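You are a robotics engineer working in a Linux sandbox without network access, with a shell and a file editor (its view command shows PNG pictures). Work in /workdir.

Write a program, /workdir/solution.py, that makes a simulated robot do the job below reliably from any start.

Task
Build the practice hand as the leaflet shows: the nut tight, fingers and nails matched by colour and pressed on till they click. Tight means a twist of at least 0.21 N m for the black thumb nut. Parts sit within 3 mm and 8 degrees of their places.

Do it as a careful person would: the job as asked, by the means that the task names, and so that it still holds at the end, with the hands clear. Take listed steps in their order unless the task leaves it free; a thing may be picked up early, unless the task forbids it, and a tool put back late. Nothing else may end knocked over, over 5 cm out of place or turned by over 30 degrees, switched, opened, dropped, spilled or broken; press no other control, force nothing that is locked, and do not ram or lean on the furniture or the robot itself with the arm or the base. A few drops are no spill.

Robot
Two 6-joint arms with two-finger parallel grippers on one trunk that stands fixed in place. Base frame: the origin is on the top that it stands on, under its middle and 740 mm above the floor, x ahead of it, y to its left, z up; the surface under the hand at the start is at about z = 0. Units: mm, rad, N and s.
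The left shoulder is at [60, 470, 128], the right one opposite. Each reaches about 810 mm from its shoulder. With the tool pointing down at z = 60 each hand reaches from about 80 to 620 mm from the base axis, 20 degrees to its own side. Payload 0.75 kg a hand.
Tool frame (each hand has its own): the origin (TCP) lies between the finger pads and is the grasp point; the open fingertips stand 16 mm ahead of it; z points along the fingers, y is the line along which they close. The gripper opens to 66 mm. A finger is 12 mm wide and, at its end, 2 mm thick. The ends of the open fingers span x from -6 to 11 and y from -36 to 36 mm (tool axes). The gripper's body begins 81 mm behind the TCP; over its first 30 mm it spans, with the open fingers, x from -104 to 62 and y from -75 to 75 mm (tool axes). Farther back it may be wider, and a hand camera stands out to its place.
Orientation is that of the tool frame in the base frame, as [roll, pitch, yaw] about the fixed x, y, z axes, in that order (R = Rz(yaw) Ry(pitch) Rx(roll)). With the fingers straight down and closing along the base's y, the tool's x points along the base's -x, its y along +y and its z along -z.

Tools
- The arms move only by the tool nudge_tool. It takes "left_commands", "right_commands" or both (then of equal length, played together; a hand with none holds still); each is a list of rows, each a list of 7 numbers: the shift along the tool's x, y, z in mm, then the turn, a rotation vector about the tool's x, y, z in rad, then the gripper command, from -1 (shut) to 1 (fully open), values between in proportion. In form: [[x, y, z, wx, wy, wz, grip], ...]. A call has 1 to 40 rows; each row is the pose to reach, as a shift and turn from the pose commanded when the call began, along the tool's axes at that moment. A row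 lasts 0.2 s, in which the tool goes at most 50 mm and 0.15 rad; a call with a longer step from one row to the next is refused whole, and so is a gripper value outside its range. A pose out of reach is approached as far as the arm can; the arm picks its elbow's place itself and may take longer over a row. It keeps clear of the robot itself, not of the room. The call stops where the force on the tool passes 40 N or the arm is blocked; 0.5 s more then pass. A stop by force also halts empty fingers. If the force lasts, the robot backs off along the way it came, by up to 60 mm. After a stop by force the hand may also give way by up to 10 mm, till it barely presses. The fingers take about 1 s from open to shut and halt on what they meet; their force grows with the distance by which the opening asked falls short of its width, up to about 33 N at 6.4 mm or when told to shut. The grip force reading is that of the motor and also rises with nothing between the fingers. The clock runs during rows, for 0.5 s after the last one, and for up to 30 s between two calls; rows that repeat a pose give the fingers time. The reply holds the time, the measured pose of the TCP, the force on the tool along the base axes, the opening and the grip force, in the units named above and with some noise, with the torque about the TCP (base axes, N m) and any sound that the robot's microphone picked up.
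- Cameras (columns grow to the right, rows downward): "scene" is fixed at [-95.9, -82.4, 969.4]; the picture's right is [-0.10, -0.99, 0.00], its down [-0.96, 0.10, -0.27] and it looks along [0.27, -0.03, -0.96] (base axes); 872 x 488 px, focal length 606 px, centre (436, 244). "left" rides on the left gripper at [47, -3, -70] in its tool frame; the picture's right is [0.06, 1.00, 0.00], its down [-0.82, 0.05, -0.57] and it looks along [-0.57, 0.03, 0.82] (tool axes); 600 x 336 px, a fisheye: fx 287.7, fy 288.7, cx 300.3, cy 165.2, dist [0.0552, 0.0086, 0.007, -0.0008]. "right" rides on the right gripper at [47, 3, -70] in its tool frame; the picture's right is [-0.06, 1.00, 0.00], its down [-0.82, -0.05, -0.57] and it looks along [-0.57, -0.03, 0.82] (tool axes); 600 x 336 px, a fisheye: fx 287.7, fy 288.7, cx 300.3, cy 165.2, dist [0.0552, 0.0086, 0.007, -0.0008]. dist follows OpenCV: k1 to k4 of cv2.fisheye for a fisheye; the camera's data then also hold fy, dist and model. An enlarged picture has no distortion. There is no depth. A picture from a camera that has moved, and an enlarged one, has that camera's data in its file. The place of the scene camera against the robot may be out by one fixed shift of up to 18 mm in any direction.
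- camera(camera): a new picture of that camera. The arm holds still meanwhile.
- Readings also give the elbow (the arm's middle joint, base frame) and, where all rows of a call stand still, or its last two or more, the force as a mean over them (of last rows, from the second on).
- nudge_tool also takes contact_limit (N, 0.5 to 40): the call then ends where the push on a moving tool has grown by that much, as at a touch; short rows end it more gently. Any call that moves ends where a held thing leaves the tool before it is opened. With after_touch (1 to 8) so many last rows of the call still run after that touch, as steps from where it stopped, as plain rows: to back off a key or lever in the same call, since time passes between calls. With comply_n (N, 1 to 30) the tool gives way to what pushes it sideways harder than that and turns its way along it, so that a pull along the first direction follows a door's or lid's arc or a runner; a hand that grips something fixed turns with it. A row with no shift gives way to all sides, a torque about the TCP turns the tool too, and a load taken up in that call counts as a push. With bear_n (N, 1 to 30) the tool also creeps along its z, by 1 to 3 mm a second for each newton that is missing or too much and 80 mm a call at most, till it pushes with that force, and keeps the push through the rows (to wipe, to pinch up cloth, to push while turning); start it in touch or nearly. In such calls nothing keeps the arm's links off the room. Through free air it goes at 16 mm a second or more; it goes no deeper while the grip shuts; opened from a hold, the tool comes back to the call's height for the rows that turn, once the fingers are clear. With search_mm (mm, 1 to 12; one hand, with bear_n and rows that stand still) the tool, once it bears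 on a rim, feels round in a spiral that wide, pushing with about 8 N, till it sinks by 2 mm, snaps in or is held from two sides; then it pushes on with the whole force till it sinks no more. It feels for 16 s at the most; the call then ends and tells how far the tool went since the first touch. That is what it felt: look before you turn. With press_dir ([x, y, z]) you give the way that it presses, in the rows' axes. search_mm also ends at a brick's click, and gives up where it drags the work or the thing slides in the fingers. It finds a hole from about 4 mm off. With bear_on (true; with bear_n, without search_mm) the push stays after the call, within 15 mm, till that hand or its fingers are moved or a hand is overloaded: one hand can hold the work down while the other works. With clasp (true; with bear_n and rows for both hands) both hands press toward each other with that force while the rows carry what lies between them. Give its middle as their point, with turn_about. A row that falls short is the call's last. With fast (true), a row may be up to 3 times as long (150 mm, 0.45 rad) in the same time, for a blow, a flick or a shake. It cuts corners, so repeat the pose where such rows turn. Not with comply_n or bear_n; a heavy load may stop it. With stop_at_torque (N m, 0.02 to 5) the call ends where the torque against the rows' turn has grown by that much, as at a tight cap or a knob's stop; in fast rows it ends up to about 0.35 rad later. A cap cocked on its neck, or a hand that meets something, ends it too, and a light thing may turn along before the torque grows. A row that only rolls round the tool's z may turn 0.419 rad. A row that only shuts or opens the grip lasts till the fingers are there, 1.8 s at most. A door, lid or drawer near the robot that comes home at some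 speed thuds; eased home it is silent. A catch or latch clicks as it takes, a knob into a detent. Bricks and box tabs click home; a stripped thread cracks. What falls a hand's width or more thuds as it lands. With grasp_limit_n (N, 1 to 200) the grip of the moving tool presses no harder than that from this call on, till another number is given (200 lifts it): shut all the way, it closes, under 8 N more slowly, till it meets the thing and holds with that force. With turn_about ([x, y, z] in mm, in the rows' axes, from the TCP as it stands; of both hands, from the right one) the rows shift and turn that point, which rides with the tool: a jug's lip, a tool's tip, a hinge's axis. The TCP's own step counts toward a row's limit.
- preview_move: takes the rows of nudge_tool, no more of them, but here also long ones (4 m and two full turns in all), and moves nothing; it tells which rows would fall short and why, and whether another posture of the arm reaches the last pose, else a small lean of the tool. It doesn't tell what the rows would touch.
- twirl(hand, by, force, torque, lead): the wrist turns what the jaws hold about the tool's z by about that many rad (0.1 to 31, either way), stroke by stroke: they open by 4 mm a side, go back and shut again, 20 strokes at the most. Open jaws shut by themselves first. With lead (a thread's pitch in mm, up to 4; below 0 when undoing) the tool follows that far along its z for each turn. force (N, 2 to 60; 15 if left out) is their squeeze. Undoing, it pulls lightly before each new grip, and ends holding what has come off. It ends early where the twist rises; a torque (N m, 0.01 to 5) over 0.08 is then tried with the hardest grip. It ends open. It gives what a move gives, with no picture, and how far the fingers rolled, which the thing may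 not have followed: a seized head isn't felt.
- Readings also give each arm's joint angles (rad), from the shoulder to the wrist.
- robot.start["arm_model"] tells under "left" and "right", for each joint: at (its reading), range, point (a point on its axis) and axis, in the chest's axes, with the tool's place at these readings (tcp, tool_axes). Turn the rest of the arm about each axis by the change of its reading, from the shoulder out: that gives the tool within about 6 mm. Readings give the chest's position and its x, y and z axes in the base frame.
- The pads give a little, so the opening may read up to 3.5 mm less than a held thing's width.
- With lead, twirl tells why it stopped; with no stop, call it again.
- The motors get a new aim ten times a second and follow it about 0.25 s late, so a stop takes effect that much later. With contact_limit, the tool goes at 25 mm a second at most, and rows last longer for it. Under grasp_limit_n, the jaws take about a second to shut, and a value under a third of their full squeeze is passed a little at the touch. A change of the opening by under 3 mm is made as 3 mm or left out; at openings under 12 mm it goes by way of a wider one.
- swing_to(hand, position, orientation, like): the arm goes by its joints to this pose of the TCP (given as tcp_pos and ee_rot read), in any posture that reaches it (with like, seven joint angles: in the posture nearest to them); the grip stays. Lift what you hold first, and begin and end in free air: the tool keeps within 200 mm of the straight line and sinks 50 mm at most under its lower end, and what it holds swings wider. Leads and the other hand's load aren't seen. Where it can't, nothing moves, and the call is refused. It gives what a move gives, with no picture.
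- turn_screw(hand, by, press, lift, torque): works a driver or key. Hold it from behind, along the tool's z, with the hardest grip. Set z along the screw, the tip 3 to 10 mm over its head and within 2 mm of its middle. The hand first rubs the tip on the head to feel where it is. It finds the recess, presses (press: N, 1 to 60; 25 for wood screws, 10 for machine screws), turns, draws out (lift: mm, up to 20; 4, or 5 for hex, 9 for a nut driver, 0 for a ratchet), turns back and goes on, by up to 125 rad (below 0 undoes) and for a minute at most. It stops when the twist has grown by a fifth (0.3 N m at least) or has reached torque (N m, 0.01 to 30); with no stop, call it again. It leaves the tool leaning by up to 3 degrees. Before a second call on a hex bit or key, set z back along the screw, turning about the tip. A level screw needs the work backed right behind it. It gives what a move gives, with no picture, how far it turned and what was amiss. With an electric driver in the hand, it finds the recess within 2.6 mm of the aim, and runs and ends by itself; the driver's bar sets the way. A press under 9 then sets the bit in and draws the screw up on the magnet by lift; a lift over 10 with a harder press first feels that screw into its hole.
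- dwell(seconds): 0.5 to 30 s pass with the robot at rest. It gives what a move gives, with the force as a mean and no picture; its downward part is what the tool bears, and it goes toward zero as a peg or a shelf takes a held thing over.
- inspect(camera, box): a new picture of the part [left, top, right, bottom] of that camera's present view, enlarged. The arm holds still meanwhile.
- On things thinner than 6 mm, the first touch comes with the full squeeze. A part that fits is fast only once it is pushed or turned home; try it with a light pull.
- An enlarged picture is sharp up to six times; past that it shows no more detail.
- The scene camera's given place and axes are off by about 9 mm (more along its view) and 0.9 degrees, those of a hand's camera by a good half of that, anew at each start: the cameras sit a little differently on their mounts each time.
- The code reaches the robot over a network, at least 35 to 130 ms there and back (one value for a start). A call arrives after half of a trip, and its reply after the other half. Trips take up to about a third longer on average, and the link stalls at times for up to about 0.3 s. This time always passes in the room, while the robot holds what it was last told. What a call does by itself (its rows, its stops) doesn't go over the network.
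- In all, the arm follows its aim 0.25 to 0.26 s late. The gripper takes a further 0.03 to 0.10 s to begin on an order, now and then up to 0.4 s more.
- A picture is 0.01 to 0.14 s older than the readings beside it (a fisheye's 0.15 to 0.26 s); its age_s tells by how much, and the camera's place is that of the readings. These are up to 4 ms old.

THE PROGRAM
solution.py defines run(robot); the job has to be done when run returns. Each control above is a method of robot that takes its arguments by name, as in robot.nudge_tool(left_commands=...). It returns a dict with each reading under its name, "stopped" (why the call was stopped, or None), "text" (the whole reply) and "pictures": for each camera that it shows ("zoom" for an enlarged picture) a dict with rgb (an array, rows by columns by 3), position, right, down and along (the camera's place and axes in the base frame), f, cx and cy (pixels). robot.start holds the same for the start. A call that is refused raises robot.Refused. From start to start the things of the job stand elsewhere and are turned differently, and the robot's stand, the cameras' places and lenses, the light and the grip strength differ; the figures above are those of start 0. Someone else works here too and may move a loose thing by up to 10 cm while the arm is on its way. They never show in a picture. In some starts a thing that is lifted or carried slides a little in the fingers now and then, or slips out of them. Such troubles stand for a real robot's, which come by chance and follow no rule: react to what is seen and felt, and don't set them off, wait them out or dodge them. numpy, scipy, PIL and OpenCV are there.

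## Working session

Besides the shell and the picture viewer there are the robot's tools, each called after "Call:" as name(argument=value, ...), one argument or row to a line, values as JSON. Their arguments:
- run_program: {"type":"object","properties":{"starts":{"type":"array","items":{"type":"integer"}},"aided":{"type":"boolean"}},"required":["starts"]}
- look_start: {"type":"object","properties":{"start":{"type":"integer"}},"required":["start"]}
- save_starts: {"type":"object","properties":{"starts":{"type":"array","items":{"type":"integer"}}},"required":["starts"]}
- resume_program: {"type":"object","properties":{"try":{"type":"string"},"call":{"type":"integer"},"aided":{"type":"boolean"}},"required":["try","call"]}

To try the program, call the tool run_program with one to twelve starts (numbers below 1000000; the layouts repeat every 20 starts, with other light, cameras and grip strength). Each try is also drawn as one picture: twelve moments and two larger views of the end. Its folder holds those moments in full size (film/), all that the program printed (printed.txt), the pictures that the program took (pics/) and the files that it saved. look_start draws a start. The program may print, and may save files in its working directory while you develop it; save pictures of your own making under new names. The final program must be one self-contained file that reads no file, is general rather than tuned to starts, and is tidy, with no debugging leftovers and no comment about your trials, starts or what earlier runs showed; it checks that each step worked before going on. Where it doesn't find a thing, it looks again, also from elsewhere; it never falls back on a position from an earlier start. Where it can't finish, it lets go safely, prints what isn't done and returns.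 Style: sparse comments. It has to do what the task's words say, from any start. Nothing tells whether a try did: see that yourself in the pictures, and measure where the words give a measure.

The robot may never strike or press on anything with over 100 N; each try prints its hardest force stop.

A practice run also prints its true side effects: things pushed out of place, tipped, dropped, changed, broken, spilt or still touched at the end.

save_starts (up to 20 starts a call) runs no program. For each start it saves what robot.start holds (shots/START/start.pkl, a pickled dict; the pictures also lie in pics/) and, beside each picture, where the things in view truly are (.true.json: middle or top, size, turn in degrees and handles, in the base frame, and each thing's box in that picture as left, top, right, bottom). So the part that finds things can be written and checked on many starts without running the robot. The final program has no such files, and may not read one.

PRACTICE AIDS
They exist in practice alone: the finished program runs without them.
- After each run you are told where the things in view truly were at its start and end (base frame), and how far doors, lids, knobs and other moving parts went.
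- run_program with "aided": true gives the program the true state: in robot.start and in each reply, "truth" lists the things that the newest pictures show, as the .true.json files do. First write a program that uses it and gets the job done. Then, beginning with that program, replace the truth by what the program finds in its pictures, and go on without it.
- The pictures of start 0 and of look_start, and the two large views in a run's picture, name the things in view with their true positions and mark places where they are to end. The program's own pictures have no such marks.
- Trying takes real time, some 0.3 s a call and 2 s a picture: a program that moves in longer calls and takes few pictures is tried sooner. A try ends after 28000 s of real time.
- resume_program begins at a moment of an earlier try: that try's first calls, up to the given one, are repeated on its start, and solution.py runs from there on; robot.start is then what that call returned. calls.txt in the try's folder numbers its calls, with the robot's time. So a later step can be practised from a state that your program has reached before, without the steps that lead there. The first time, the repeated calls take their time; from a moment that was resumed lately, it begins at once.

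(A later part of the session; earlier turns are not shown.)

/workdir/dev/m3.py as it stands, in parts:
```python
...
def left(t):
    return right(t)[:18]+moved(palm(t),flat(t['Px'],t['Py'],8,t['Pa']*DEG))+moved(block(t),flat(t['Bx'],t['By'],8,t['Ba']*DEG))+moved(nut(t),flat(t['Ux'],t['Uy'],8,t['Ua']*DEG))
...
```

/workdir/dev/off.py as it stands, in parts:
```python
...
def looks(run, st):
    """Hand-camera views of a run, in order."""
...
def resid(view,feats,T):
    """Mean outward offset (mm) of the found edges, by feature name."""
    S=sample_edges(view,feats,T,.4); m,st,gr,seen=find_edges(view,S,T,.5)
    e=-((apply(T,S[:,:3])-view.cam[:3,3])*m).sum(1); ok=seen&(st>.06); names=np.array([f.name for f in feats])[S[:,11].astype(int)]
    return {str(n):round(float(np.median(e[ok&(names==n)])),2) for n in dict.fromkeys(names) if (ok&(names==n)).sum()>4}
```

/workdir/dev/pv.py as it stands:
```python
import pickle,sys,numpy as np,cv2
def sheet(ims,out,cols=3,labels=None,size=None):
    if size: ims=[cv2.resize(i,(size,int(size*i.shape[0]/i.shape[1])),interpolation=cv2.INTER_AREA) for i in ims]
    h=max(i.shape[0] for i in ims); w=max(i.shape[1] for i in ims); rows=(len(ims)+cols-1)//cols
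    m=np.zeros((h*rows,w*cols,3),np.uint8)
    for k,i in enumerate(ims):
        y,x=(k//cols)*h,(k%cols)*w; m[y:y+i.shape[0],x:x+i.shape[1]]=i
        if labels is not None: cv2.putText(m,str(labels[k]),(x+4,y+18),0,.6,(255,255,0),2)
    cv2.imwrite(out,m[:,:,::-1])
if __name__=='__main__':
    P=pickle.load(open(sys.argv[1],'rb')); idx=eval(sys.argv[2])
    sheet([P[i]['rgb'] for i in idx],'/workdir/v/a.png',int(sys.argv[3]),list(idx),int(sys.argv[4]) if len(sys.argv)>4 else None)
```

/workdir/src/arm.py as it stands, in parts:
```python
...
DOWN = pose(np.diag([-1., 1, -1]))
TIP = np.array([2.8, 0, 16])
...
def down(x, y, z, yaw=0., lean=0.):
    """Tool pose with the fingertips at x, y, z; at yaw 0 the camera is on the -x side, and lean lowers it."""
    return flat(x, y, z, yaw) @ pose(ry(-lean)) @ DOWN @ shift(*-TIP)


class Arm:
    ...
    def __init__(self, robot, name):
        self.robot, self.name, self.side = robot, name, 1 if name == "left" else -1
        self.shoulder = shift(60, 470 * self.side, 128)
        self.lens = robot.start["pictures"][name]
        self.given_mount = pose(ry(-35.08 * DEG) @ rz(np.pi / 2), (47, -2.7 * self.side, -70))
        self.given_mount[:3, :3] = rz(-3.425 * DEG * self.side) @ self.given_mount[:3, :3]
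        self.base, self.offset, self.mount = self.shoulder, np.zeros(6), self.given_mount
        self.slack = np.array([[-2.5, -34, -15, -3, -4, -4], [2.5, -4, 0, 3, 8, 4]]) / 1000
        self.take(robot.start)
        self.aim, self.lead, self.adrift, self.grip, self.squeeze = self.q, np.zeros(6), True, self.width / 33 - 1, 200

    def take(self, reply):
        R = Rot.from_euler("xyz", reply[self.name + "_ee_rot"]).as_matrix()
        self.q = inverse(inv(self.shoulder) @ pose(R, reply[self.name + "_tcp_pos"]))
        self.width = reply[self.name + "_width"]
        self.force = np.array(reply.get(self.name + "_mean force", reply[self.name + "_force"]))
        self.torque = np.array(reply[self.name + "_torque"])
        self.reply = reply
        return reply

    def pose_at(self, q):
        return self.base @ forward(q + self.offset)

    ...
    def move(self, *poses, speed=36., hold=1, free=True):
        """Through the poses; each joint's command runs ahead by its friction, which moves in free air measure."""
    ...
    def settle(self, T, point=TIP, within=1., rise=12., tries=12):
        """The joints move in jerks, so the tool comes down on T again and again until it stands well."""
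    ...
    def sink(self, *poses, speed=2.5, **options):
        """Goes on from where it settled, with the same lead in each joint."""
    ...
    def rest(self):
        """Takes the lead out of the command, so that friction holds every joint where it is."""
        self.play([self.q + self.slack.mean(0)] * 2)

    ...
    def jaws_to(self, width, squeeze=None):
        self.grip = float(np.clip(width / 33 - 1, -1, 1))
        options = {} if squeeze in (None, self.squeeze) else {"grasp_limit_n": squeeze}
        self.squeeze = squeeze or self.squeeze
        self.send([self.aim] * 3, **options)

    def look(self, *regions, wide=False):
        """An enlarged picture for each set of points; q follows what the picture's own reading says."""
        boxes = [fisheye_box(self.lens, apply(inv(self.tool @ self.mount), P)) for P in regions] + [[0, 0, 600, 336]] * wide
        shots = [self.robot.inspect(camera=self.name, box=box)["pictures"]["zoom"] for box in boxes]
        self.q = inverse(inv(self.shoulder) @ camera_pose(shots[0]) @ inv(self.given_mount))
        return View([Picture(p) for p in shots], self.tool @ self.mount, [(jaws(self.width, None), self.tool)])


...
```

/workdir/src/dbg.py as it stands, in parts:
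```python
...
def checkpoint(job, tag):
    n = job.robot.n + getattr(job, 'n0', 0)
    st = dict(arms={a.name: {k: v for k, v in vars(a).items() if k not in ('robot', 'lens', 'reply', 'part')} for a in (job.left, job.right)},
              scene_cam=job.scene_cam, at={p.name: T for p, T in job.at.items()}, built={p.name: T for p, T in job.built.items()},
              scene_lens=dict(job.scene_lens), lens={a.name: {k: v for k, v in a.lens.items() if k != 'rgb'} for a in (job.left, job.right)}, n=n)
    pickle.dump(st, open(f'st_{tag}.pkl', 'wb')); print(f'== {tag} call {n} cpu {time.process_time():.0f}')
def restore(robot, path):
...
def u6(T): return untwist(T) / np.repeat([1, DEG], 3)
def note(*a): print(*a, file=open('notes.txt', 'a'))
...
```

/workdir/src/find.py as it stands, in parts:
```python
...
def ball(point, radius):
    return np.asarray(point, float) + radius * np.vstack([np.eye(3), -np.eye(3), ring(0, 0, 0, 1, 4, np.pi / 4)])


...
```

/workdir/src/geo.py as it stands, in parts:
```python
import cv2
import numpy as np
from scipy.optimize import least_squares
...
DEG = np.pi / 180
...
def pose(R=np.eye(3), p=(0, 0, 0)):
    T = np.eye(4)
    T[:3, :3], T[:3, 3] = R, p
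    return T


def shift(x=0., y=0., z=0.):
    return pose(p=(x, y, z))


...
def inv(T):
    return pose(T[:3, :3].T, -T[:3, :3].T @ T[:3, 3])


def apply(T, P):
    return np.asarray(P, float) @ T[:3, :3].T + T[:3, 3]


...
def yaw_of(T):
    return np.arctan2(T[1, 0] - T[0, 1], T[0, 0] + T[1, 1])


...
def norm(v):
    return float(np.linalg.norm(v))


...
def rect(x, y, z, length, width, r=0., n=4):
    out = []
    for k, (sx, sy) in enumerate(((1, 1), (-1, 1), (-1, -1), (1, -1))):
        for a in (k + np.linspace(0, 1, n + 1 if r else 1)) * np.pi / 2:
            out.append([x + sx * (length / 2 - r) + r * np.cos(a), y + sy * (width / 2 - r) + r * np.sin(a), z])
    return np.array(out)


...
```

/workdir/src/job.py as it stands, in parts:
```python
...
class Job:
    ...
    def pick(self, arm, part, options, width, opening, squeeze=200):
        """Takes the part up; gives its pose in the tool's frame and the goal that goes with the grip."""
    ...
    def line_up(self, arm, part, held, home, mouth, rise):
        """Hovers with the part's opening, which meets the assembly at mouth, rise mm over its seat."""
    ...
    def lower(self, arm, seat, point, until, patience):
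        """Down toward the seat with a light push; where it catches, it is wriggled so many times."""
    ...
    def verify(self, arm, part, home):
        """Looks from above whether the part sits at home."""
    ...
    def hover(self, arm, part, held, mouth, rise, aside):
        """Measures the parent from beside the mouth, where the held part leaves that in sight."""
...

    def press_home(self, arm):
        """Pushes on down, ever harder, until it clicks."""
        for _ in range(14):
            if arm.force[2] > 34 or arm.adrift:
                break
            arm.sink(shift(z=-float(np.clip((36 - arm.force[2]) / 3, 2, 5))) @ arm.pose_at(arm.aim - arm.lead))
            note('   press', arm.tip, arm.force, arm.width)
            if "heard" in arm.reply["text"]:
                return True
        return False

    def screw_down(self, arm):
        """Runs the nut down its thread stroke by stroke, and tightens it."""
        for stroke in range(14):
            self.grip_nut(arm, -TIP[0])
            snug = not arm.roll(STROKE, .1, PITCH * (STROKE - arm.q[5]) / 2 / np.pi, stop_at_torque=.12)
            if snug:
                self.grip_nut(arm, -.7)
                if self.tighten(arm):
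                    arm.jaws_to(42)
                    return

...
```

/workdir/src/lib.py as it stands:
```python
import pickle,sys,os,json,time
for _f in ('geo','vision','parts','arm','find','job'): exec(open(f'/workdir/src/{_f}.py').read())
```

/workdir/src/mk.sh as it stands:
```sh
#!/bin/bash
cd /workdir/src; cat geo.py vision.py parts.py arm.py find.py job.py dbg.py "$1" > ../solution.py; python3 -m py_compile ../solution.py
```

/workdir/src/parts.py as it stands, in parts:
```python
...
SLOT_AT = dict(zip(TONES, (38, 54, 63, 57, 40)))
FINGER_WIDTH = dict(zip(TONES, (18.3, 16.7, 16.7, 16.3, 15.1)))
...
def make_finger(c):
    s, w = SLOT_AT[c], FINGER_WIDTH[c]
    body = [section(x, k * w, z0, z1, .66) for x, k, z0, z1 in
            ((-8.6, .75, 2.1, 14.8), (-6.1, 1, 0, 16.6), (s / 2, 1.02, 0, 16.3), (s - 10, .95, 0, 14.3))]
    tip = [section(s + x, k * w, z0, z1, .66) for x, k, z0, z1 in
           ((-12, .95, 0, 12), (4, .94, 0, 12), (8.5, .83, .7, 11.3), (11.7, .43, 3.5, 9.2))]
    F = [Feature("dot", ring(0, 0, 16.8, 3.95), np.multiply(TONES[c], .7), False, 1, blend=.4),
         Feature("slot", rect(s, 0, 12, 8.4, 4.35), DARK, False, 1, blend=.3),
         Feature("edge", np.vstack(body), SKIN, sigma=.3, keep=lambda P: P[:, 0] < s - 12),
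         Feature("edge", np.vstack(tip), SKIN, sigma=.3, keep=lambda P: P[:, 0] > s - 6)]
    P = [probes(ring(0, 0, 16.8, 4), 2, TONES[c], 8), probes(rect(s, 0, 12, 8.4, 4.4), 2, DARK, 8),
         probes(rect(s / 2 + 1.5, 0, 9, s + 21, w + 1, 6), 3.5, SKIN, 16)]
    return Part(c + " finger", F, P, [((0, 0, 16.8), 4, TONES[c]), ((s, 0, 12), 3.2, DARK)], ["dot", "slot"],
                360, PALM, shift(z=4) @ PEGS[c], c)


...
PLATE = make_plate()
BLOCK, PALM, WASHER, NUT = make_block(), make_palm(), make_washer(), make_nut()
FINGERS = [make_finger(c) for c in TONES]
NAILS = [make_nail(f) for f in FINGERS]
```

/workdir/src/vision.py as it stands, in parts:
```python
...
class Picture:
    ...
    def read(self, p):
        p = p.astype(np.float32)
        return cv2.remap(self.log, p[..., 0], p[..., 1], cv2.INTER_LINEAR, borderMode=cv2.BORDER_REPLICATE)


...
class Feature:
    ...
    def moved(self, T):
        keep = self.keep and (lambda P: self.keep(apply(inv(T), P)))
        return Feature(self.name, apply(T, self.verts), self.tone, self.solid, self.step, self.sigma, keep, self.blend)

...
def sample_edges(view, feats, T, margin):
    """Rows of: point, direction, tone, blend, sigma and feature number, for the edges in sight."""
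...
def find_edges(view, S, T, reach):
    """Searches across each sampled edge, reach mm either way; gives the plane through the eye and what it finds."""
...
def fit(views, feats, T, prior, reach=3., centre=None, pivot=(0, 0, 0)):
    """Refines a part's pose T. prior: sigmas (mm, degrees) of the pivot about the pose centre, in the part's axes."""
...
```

View /workdir/v/a.png

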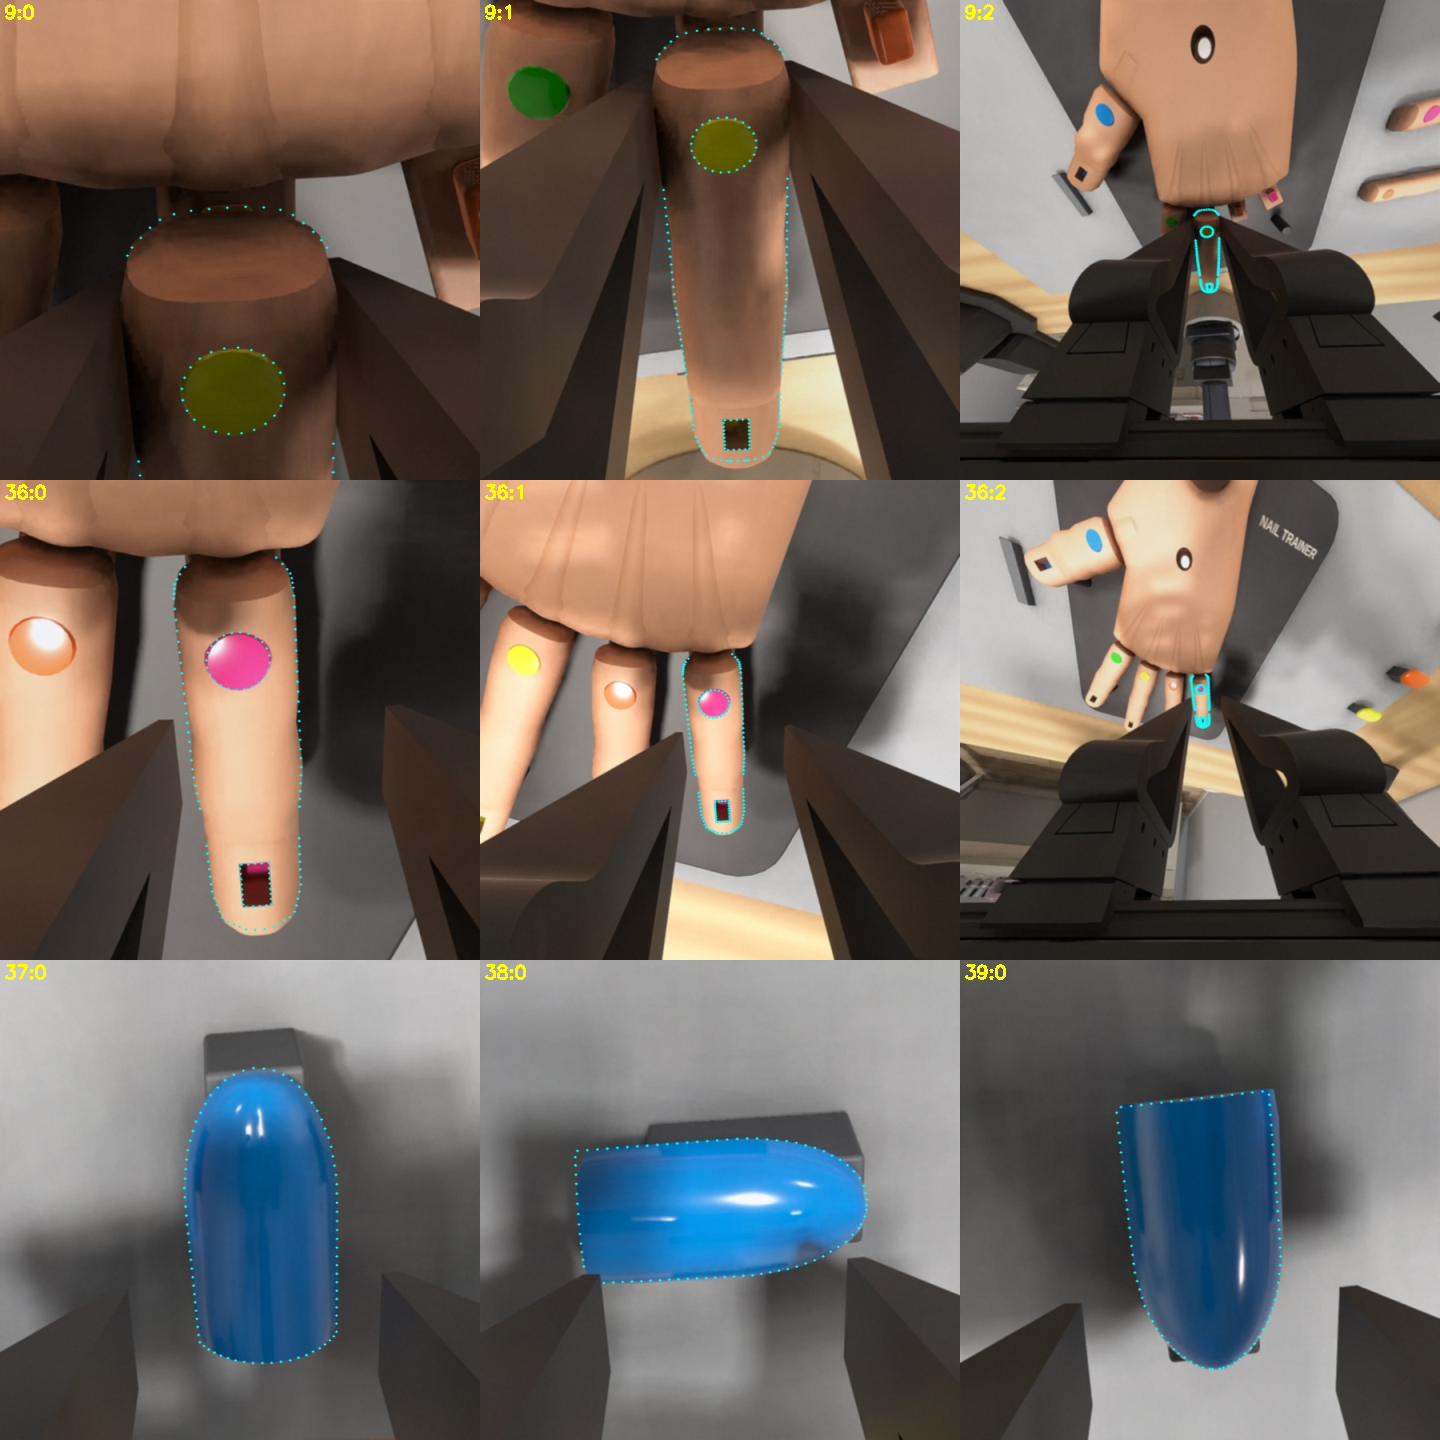

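```bash
cd /workdir/dev; cat > f1.py <<'EOF'
exec(open('/workdir/dev/off.py').read())
V,S=looks('031_start9','031_start9/st_green.pkl'); V2,S2=looks('032_start9','032_start9/st_fingers.pkl')
print([(v['call'],len(v['pics'])) for v in V],[(v['call'],len(v['pics'])) for v in V2])
def asm(S,names): return [f.moved(S['built'][n]) for n in names for f in BY[n].features]
def mirror(view,feats,T):
    s=sample_edges(view,feats,T,.4); m,st,gr,seen=find_edges(view,s,T,.6)
    e=-((apply(T,s[:,:3])-view.cam[:3,3])*m).sum(1); ok=seen&(st>.06)
    return s[ok],e[ok]
for v,part in ((V[5],FINGERS[0]),(V[6],FINGERS[1]),(V[-1],FINGERS[1]),(V2[6],FINGERS[2]),(V2[13],FINGERS[3]),(V2[20],FINGERS[4])):
    pass
for run,VV in (('031',V),('032',V2)):
  for v in VV:
    for part in FINGERS:
        for where,T in (('board',S['at'][part.name] if run=='031' else S2['at'][part.name]),):
            if norm((v['tool'][:3,3]-T[:3,3])[:2])<25 and v['width']>25:
                r=fit([v['view']],part.features,T,(2,2,2,.3,.3,2),1.5,pivot=part.middle)
                s,e=mirror(v['view'],part.features,r.T); s_=SLOT_AT[part.colour]
                sl=s[:,11]==1; ex=np.median(e[sl&(abs(s[:,0]-s_)>4.1)]); ey=np.median(e[sl&(abs(s[:,0]-s_)<4.1)])
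                print(run,v['call'],part.name,r.T[:3,3],resid(v['view'],part.features,r.T),'slot x,y',round(ex,2),round(ey,2))
EOF
python3 f1.py
```

```text
[(4, 1), (6, 1), (12, 1), (16, 3), (21, 3), (25, 3), (39, 3), (46, 1), (48, 1), (54, 1), (58, 3), (63, 3), (69, 3), (89, 3)] [(5, 1), (7, 1), (15, 1), (19, 3), (24, 3), (28, 3), (43, 3), (50, 1), (52, 1), (58, 1), (63, 3), (68, 3), (72, 3), (86, 3), (94, 1), (96, 1), (102, 1), (107, 3), (112, 3), (118, 3), (131, 3), (137, 1), (140, 1), (143, 1)]
031 4 blue finger [ 288.13 -167.07    9.4 ] {'dot': 0.0, 'slot': 0.1, 'edge': -0.02} slot x,y 0.11 0.1
031 6 blue finger [ 288.37 -167.19    9.01] {'dot': 0.03, 'slot': 0.08, 'edge': 0.01} slot x,y 0.07 0.08
031 46 green finger [ 131.88 -171.39    7.97] {'dot': 0.03, 'slot': 0.1, 'edge': -0.08} slot x,y 0.08 0.1
031 48 green finger [ 132.02 -171.51    7.52] {'dot': 0.01, 'slot': 0.09, 'edge': -0.05} slot x,y 0.07 0.1
032 5 yellow finger [ 340.2  -165.46    9.48] {'dot': -0.01, 'slot': 0.1, 'edge': 0.02} slot x,y 0.07 0.1
032 7 yellow finger [ 340.23 -165.28    9.32] {'dot': -0.01, 'slot': 0.08, 'edge': 0.0} slot x,y 0.07 0.09
032 50 orange finger [ 184.26 -169.46    7.92] {'dot': 0.04, 'slot': 0.09, 'edge': -0.09} slot x,y 0.07 0.1
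032 52 orange finger [ 184.83 -170.06    7.32] {'dot': 0.02, 'slot': 0.1, 'edge': -0.06} slot x,y 0.07 0.1
032 94 pink finger [ 236.08 -167.74    8.85] {'dot': 0.03, 'slot': 0.1, 'edge': -0.03} slot x,y 0.09 0.11
032 96 pink finger [ 236.23 -167.89    8.23] {'dot': 0.02, 'slot': 0.08, 'edge': -0.0} slot x,y 0.09 0.08
```

```bash
cd /workdir/src; python3 - <<'EOF'
s=open('parts.py').read()
s=s.replace("rect(s, 0, 12, 8.4, 4.35)","rect(s, 0, 12, 8.58, 4.55)")
open('parts.py','w').write(s)
s=open('arm.py').read()
s=s.replace('''        self.reply = reply
''','''        self.reply = reply
        for sound in re.findall(r"\\b(snap|click|pop)", " ".join(re.findall(r"heard:.*", reply["text"]))):
            self.clicked = sound != "pop"
''').replace('''        self.take(robot.start)
''','''        self.clicked = False
        self.take(robot.start)
''')
open('arm.py','w').write(s)
s=open('geo.py').read()
s=s.replace("import cv2\n","import re\n\nimport cv2\n",1)
open('geo.py','w').write(s)
s=open('job.py').read()
a=s.index("    def press_home"); b=s.index("    def screw_down")
s=s[:a]+'''    def press_home(self, arm, part, top, gap):
        """Pushes on the part over its peg with the fingertips, ever harder, until it clicks."""
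        arm.jaws_to(gap)
        yaw = yaw_of(arm.tool @ DOWN)
        self.verify(arm, part, self.built[part.parent] @ part.home @ shift(z=1.2))
        lean = inv(self.at[PLATE] @ self.built[part]) @ arm.tool
        T = self.at[PLATE] @ self.built[part] @ pose(lean[:3, :3], (0, 0, top)) @ shift(*-TIP)
        arm.settle(shift(z=4) @ T, within=.8)
        for _ in range(16):
            if arm.clicked or arm.force[2] > 34 or arm.adrift:
                break
            arm.sink(shift(z=-float(np.clip((36 - arm.force[2]) / 3, 2, 5))) @ arm.pose_at(arm.aim - arm.lead))
            note('   press', apply(inv(self.at[PLATE] @ self.built[part]), arm.tip), arm.force, arm.width)
        arm.rest()
        arm.move(shift(z=35) @ arm.tool, free=False)

    def plug(self, arm, part, options, width, opening, squeeze, mouth, rise):
        held, goal = self.pick(arm, part, options, width, opening, squeeze)
        note('held', u6(DOWN @ held))
        held = self.hover(arm, part, held, mouth, rise, (18, 0, 22))
        home = self.built[part.parent] @ part.home
        arm.clicked = False
        for attempt in range(5):
            held, seat, point = self.line_up(arm, part, held, home, apply(home, mouth), rise)
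            checkpoint(self, 'hover_' + part.name.replace(' ', '_'))
            if self.lower(arm, seat, point, 2, 0) < rise - 2.5:
                break
        arm.rest()
        arm.jaws_to(width + 4.5)
        arm.move(shift(z=28) @ arm.tool, free=False)
        if not arm.clicked:
            self.press_home(arm, part, *((16.8, 0) if part in FINGERS else (5, 6)))
        self.verify(arm, part, home)
        print(part.name, arm.clicked, 'sits', u6(inv(home) @ self.built[part]))

'''+s[b:]
open('job.py','w').write(s)
s=open('dbg.py').read()
s=s.replace('''pickle.dump(st, open(f'st_{tag}.pkl', 'wb')); print(f'== {tag} call {n} cpu {time.process_time():.0f}')''','''pickle.dump(st, open(f'st_{tag}.pkl', 'wb')); note(f'== {tag} call {n} cpu {time.process_time():.0f}')''')
open('dbg.py','w').write(s)
EOF
cat > t_fin.py <<'EOF'
def test(robot):
    job = restore(robot, '/workdir/runs/031_start9/st_green.pkl'); arm = job.right
    for part in FINGERS[2:]:
        goal = job.at[PLATE] @ job.built[PALM] @ part.home
        opts = [(down(12, 0, 8.5, side, lean * DEG), goal, .25 * (side > 0)) for side in (0, np.pi) for lean in (0, -12, 12)]
        job.plug(arm, part, opts, FINGER_WIDTH[part.colour], 30, 200, (0, 0, 6.7), 6.7)
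    checkpoint(job, 'fingers')
    for part in NAILS[:1]:
        goal = job.at[PLATE] @ job.built[part.parent] @ part.home
        opts = [(down(5, 0, -1.5, side, lean * DEG), goal, .25 * (side > 0)) for side in (0, np.pi) for lean in (0, -12, 12)]
        job.plug(arm, part, opts, 15.8, 28, 20, (0, 0, 0), 6)
EOF
./mk.sh t_fin.py
```

```text
(no output)
```

Call:
resume_program(
  try="031_start9",
  call=391,
)

```text
start 9: the program ran to its end; ended at 1208 s after 249 calls; force stops 0; side effects: none; picture: runs/033_start9/film.png
truly, at the start (base frame, mm): black trainer plate middle [231.0, -41.0, 44.0], turned -90.0 degrees; pink wrist block middle [110.0, 251.0, 18.0], turned -155.0 degrees; practice palm middle [275.0, 179.0, 19.0], turned -90.0 degrees; wrist washer middle [233.0, 94.0, 17.0], turned -90.0 degrees; black thumb nut middle [163.0, 93.0, 16.0], turned -90.0 degrees; practice thumb middle [287.0, -198.0, 16.0], turned 58.0 degrees; index finger middle [131.0, -207.0, 16.0], turned 24.0 degrees; middle finger middle [340.0, -211.0, 16.0], turned 8.0 degrees; ring finger middle [183.0, -209.0, 16.0], turned -8.0 degrees; little finger middle [235.0, -200.0, 16.0], turned -24.0 degrees; blue false nail middle [185.0, -304.0, 22.0], turned 58.0 degrees; green false nail middle [339.0, -302.0, 22.0], turned 24.0 degrees; yellow false nail middle [235.0, -302.0, 22.0], turned 8.0 degrees; orange false nail middle [288.0, -301.0, 22.0], turned -8.0 degrees; pink false nail middle [133.0, -304.0, 22.0], turned -24.0 degrees; teal face towel middle [375.0, 419.0, 22.0], its own corners [[468.0, 492.0, 5.0], [379.0, 391.0, 3.0], [439.0, 387.0, 14.0], [277.0, 532.0, 3.0]], 24% lying open
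truly, at the end (base frame, mm): black trainer plate middle [232.0, -40.0, 44.0], turned -90.0 degrees; pink wrist block middle [299.0, -40.0, 28.0], turned 90.0 degrees; practice palm middle [266.0, -32.0, 49.0], turned -90.0 degrees; wrist washer middle [317.0, -40.0, 61.0], turned -91.0 degrees; black thumb nut middle [316.0, -40.0, 69.0], turned 63.0 degrees; practice thumb middle [260.0, 25.0, 50.0], turned -90.0 degrees; index finger middle [186.0, 7.0, 50.0], turned -90.0 degrees; middle finger middle [172.0, -23.0, 50.0], turned -89.0 degrees; ring finger middle [183.0, -193.0, 16.0], turned -9.0 degrees; little finger middle [192.0, -82.0, 50.0], turned -90.0 degrees; blue false nail middle [281.0, 62.0, 14.0], turned -147.0 degrees; green false nail middle [339.0, -301.0, 22.0], turned 24.0 degrees; yellow false nail middle [236.0, -301.0, 22.0], turned 8.0 degrees; pink false nail middle [133.0, -303.0, 22.0], turned -24.0 degrees; hand parts board middle [234.0, -40.0, 11.0], turned -90.0 degrees; teal face towel middle [375.0, 419.0, 22.0], its own corners [[468.0, 492.0, 5.0], [379.0, 391.0, 3.0], [439.0, 387.0, 14.0], [277.0, 532.0, 3.0]], 24% lying open
  # 47 nudge_tool heard: snap
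yellow finger True sits [-0.84 -0.17  1.41  0.1   0.55  0.9 ]
STOP 70 nudge_tool stopped in row 4 (right hand): the held thing left the tool; the commanded pose is now the measured one
orange finger False sits [-0.14  1.66 -2.3   1.28 -1.73 -0.75]
  # 159 nudge_tool heard: snap
pink finger True sits [-0.43 -0.16  0.8   0.37  0.39  0.19]
blue nail False sits [ 2.55  0.2   5.64 -0.05  0.92 -0.04]
```

```bash
cd /workdir/runs/033_start9; grep "lower\|press\|nail\|gripped\|==\|held" notes.txt | cut -c1-200
```

```text
gripped yellow finger 16.9 32.6 [-0.38 -0.28 -0.96 -0.11 -0.11 -0.06]
held [-14.47   0.14 -23.     0.06  -0.02  -0.41]
== hover_yellow_finger call 423 cpu 3
   lower [-0.11 -0.4   9.2 ] [0.8 1.7 4.4] 0
   lower [0.32 0.63 2.76] [ 2.18  6.28 14.23] 0
   lower [0.35 0.72 2.58] [ 0.16  1.   20.01] 0
   press [-0.93  0.1  17.4 ] [1.2 2.7 8.5] 0.0
   press [-1.14 -0.85 16.84] [ 2.8  5.8 18.1] 0.0
   press [-1.01 -0.52 16.56] [-0.1 -0.3 22.9] 0.0
gripped orange finger 15.8 33.0 [ 0.88  0.22  0.02  0.04 -0.13 -0.1 ]
held [-15.83   0.15 -23.16   0.08   0.13  -0.2 ]
== hover_orange_finger call 481 cpu 10
   lower [-0.02 -0.52 10.45] [0.5 4.  4.6] 0
   lower [0.64 0.67 0.85] [0.47 2.05 5.3 ] 0
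   press [ 0.11  0.07 15.86] [0.2 2.7 5.1] 0.0
   press [ 0.21 -0.04  9.75] [0.4 3.3 4.4] 0.0
   press [-0.13 -0.16  8.76] [ 0.9  1.8 13.7] 0.0
   press [-0.15 -0.21  8.78] [ 0.1  1.6 21.8] 0.0
   press [-0.13 -0.37  8.72] [-0.1  0.1 25.4] 0.0
   press [-0.17 -0.42  8.74] [-1.1 -3.4 30.9] 0.0
   press [-0.17 -0.42  8.64] [-2.4 -4.2 32.9] 0.0
   press [-0.31 -0.59  8.67] [-2.1 -4.8 36.6] 0.0
gripped pink finger 14.8 33.0 [ 0.4  -0.27  0.61  0.15 -0.    0.17]
held [-14.87   0.23 -24.25   0.1   -0.06  -0.71]
== hover_pink_finger call 538 cpu 20
   lower [-0.07 -0.02  9.44] [0.6 2.9 4.6] 0
   lower [-0.28  1.01  1.74] [-0.63  0.26 13.13] 0
   press [-0.92 -0.01 16.42] [0.4 1.8 7.7] 0.0
   press [-1.19 -0.35 16.13] [ 0.4  3.4 17.3] 0.0
   press [-0.84 -0.13 15.14] [-1.8 -1.6 23. ] 0.0
== fingers call 555 cpu 24
  ov43 search blue nail (array([ 187.62, -290.93,   26.8 ]), np.float64(-88.7), np.float64(0.0), np.float64(0.91))
  ov44 blue nail d [-0.13  0.11 -0.56 -0.   -0.01 -0.11] sd [0.14 0.04 0.27] [0.4  0.38 0.27] {'edge': '81/86'}
gripped blue nail 14.4 18.0 [ 0.09 -0.97 -0.15  0.01 -0.03 -0.42]
  ov45 blue nail d [ 0.11  0.09  0.25 -1.37 -0.17  1.15] sd [0.4  0.1  0.65] [2.33 1.36 0.54] {'edge': '42/49'}
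held [ -7.77   0.03 -14.12  -1.37  -0.19   1.15]
  ov46 blue nail d [-0.03 -0.03  0.06  0.25 -0.1  -0.61] sd [0.36 0.09 0.57] [1.78 1.18 0.43] {'edge': '40/49'}
  ov49 blue nail d [ 0.19  0.01  0.15  0.3   0.16 -0.26] sd [0.36 0.09 0.56] [1.82 1.16 0.45] {'edge': '37/49'}
  ov51 blue nail d [ 0.02 -0.01  0.1   0.21  0.02 -0.33] sd [0.35 0.1  0.55] [1.82 1.15 0.45] {'edge': '37/49'}
== hover_blue_nail call 593 cpu 32
   lower [ 0.49  0.05 11.88] [1.5 7.5 4. ] 0
   lower [0.64 1.21 7.58] [0.96 3.62 5.09] 0
   lower [0.76 1.16 5.67] [ 5.02 15.92 13.9 ] 0
   lower [0.4  1.68 4.96] [ 5.18 17.05 14.68] 0
   lower [0.36 1.93 3.75] [ 5.06 17.42 16.35] 1
  ov53 blue nail d [ 1.13  0.07 -1.57 -0.02  6.44 -0.57] sd [0.48 0.11 0.61] [1.82 1.13 0.51] {'edge': '28/47'}
  ov55 blue nail d [ 0.07 -0.02  0.04  0.21  1.02  0.1 ] sd [0.47 0.08 0.63] [1.77 1.02 0.5 ] {'edge': '34/47'}
== hover_blue_nail call 607 cpu 38
   lower [0.15 0.4  9.24] [-1.1 -2.9  0.4] 0
   lower [0.8  0.92 5.15] [1.32 4.02 4.4 ] 0
   lower [0.72 0.49 2.54] [ 4.25 11.3  13.74] 0
   lower [0.74 0.54 2.54] [ 3.98 10.79 15.28] 0
  ov58 blue nail d [ 2.56  0.38  5.01 -0.02  0.78 -0.18] sd [0.7  0.49 1.45] [2.   1.99 1.88] {'edge': '4/56'}
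   press [-0.31  1.12  5.91] [2.3 8.1 4.6] 6.5
   press [0.2  0.06 3.35] [1.8 5.1 4.8] 6.5
   press [-0.2   0.23 -0.46] [0.6 4.3 5.2] 6.5
   press [ 0.38 -0.09 -4.54] [0.6 2.9 7.5] 6.5
   press [ 0.34 -0.44 -4.63] [ 3.1  6.7 15.8] 6.1
   press [ 0.43 -0.64 -4.61] [ 2.1  4.3 19.7] 5.8
   press [ 0.27 -1.68 -4.49] [ 1.4  3.3 21.1] 7.6
   press [ 0.23 -1.95 -4.37] [ 0.8  0.9 26.3] 7.9
   press [ 0.29 -2.14 -4.36] [ 1.1  0.3 29.4] 7.9
   press [ 0.39 -2.23 -4.35] [-2.5 -9.3 29. ] 7.9
   press [ 0.37 -2.45 -4.35] [-2.3 -7.4 31.4] 8.3
   press [ 0.42 -2.63 -4.14] [-1.4 -8.1 33.4] 8.6
   press [ 0.41 -2.76 -4.12] [ -3.9 -10.4  33.3] 8.6
   press [ 0.54 -2.72 -4.12] [ -3.6 -12.7  34.1] 8.6
  ov60 blue nail d [ 2.6   0.2   5.57 -0.05  0.92 -0.04] sd [0.74 0.5  1.39] [2.   1.99 1.88] {'edge': '4/55'}
```

```bash
cd /workdir/src; cat > t_peg.py <<'EOF'
def test(robot):
    job = restore(robot, '/workdir/runs/033_start9/st_hover_blue_nail.pkl'); arm = job.right; part = NAILS[0]
    arm.move(shift(z=70) @ arm.tool)
    out = []
    job.left.jaws_to(66)
    for yaw in (0, 90, 45):
        arm.move(down(230, -40, 150, yaw * DEG))
        if yaw == 0:
            job.left.move(down(230, 120, 170, -90 * DEG, 30 * DEG), down(230, 15, 140, -90 * DEG, 62 * DEG))
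        v = arm.look(ball(arm.tip, 24))
        w = job.left.look(ball(arm.tip, 22))
        out.append((v, w, arm.tool))
    pickle.dump([(a.cam, b.cam, T) for a, b, T in out], open('cams.pkl', 'wb'))
EOF
./mk.sh t_peg.py
```

```text
(no output)
```

Call:
resume_program(
  try="033_start9",
  call=593,
)

```text
start 9: the program ran to its end; ended at 1171 s after 13 calls; force stops 1, the hardest at 45 N; side effects: none; picture: runs/034_start9/film.png
truly, at the start (base frame, mm): black trainer plate middle [231.0, -41.0, 44.0], turned -90.0 degrees; pink wrist block middle [110.0, 251.0, 18.0], turned -155.0 degrees; practice palm middle [275.0, 179.0, 19.0], turned -90.0 degrees; wrist washer middle [233.0, 94.0, 17.0], turned -90.0 degrees; black thumb nut middle [163.0, 93.0, 16.0], turned -90.0 degrees; practice thumb middle [287.0, -198.0, 16.0], turned 58.0 degrees; index finger middle [131.0, -207.0, 16.0], turned 24.0 degrees; middle finger middle [340.0, -211.0, 16.0], turned 8.0 degrees; ring finger middle [183.0, -209.0, 16.0], turned -8.0 degrees; little finger middle [235.0, -200.0, 16.0], turned -24.0 degrees; blue false nail middle [185.0, -304.0, 22.0], turned 58.0 degrees; green false nail middle [339.0, -302.0, 22.0], turned 24.0 degrees; yellow false nail middle [235.0, -302.0, 22.0], turned 8.0 degrees; orange false nail middle [288.0, -301.0, 22.0], turned -8.0 degrees; pink false nail middle [133.0, -304.0, 22.0], turned -24.0 degrees; teal face towel middle [375.0, 419.0, 22.0], its own corners [[468.0, 492.0, 5.0], [379.0, 391.0, 3.0], [439.0, 387.0, 14.0], [277.0, 532.0, 3.0]], 24% lying open
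truly, at the end (base frame, mm): black trainer plate middle [232.0, -41.0, 44.0], turned -90.0 degrees; pink wrist block middle [298.0, -41.0, 28.0], turned 90.0 degrees; practice palm middle [265.0, -32.0, 49.0], turned -90.0 degrees; wrist washer middle [316.0, -41.0, 61.0], turned -91.0 degrees; black thumb nut middle [316.0, -41.0, 69.0], turned 63.0 degrees; practice thumb middle [260.0, 24.0, 50.0], turned -90.0 degrees; index finger middle [185.0, 6.0, 50.0], turned -90.0 degrees; middle finger middle [172.0, -24.0, 50.0], turned -90.0 degrees; ring finger middle [175.0, -56.0, 50.0], turned -90.0 degrees; little finger middle [235.0, -199.0, 16.0], turned -24.0 degrees; blue false nail middle [185.0, -303.0, 22.0], turned 58.0 degrees; green false nail middle [339.0, -302.0, 22.0], turned 24.0 degrees; yellow false nail middle [235.0, -301.0, 22.0], turned 8.0 degrees; orange false nail middle [288.0, -301.0, 22.0], turned -8.0 degrees; pink false nail middle [133.0, -303.0, 22.0], turned -24.0 degrees; hand parts board middle [234.0, -41.0, 11.0], turned -90.0 degrees
  # 1 nudge_tool right hand out of reach, approached as far as the arm can: row 4 (row 4: the arm is stretched; short by 6.0 mm and 0.017 rad)
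```

```bash
cd /workdir/dev; python3 - <<'EOF'
import glob,cv2,sys
from pv import sheet
fs=sorted(f for f in glob.glob('/workdir/runs/034_start9/pics/*.png') if '/000' not in f)[-6:]
print(fs); sheet([cv2.imread(f)[:,:,::-1] for f in fs[1::2]+fs[0::2]],'/workdir/v/a.png',3,None,520)
EOF
```

```text
['/workdir/runs/034_start9/pics/662_zoom.png', '/workdir/runs/034_start9/pics/663_zoom.png', '/workdir/runs/034_start9/pics/665_zoom.png', '/workdir/runs/034_start9/pics/666_zoom.png', '/workdir/runs/034_start9/pics/669_zoom.png', '/workdir/runs/034_start9/pics/670_zoom.png']
```

View /workdir/v/a.png

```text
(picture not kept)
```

```bash
cd /workdir/src; cat > t_peg.py <<'EOF'
def test(robot):
    job = restore(robot, '/workdir/runs/031_start9/st_green.pkl'); arm = job.right; part = NAILS[1]
    goal = job.at[PLATE] @ job.built[part.parent] @ part.home
    opts = [(down(5, 0, -1.5, np.pi), goal, 0)]
    held, goal = job.pick(arm, part, opts, 15.8, 28, 20)
    print('held', u6(DOWN @ held), arm.width)
    arm.move(shift(z=110) @ arm.tool)
    out = []
    job.left.jaws_to(66)
    for yaw in (0, 90, 45):
        arm.move(down(230, -40, 150, yaw * DEG))
        if yaw == 0:
            job.left.move(down(230, 120, 170, -90 * DEG, 30 * DEG), down(230, 15, 130, -90 * DEG, 62 * DEG))
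        v = arm.look(ball(arm.tip, 24))
        w = job.left.look(ball(arm.tip, 22))
        out.append((v, w, arm.tool))
    pickle.dump((held, [(a.cam, b.cam, T) for a, b, T in out]), open('cams.pkl', 'wb'))
    checkpoint(job, 'show')
EOF
./mk.sh t_peg.py
```

```text
(no output)
```

Call:
resume_program(
  try="031_start9",
  call=391,
)

```text
start 9: the program ran to its end; ended at 814 s after 25 calls; force stops 0; side effects: ph nail green is still touched; picture: runs/035_start9/film.png
truly, at the start (base frame, mm): black trainer plate middle [231.0, -41.0, 44.0], turned -90.0 degrees; pink wrist block middle [110.0, 251.0, 18.0], turned -155.0 degrees; practice palm middle [275.0, 179.0, 19.0], turned -90.0 degrees; wrist washer middle [233.0, 94.0, 17.0], turned -90.0 degrees; black thumb nut middle [163.0, 93.0, 16.0], turned -90.0 degrees; practice thumb middle [287.0, -198.0, 16.0], turned 58.0 degrees; index finger middle [131.0, -207.0, 16.0], turned 24.0 degrees; middle finger middle [340.0, -211.0, 16.0], turned 8.0 degrees; ring finger middle [183.0, -209.0, 16.0], turned -8.0 degrees; little finger middle [235.0, -200.0, 16.0], turned -24.0 degrees; blue false nail middle [185.0, -304.0, 22.0], turned 58.0 degrees; green false nail middle [339.0, -302.0, 22.0], turned 24.0 degrees; yellow false nail middle [235.0, -302.0, 22.0], turned 8.0 degrees; orange false nail middle [288.0, -301.0, 22.0], turned -8.0 degrees; pink false nail middle [133.0, -304.0, 22.0], turned -24.0 degrees; teal face towel middle [375.0, 419.0, 22.0], its own corners [[468.0, 492.0, 5.0], [379.0, 391.0, 3.0], [439.0, 387.0, 14.0], [277.0, 532.0, 3.0]], 24% lying open
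truly, at the end (base frame, mm): black trainer plate middle [231.0, -41.0, 44.0], turned -90.0 degrees; pink wrist block middle [298.0, -41.0, 28.0], turned 90.0 degrees; practice palm middle [265.0, -33.0, 49.0], turned -90.0 degrees; wrist washer middle [316.0, -41.0, 61.0], turned -91.0 degrees; black thumb nut middle [316.0, -41.0, 69.0], turned 63.0 degrees; practice thumb middle [259.0, 24.0, 50.0], turned -90.0 degrees; index finger middle [185.0, 6.0, 50.0], turned -90.0 degrees; middle finger middle [340.0, -211.0, 16.0], turned 8.0 degrees; ring finger middle [183.0, -209.0, 16.0], turned -8.0 degrees; little finger middle [235.0, -200.0, 16.0], turned -24.0 degrees; blue false nail middle [185.0, -304.0, 22.0], turned 58.0 degrees; green false nail middle [229.0, -50.0, 149.0], turned -22.0 degrees; yellow false nail middle [235.0, -302.0, 22.0], turned 8.0 degrees; orange false nail middle [288.0, -301.0, 22.0], turned -8.0 degrees; pink false nail middle [133.0, -304.0, 22.0], turned -24.0 degrees; hand parts board middle [234.0, -41.0, 11.0], turned -90.0 degrees
held [  5.43   0.42 -14.89  -1.04   0.61 179.7 ] 14.4
```

```bash
cd /workdir/dev; python3 - <<'EOF'
import glob,cv2,sys
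from pv import sheet
fs=sorted(f for f in glob.glob('/workdir/runs/035_start9/pics/*.png') if '/000' not in f)[-6:]
sheet([cv2.imread(f)[:,:,::-1] for f in fs[1::2]+fs[0::2]],'/workdir/v/a.png',3,None,480)
EOF
```

```text
(no output)
```

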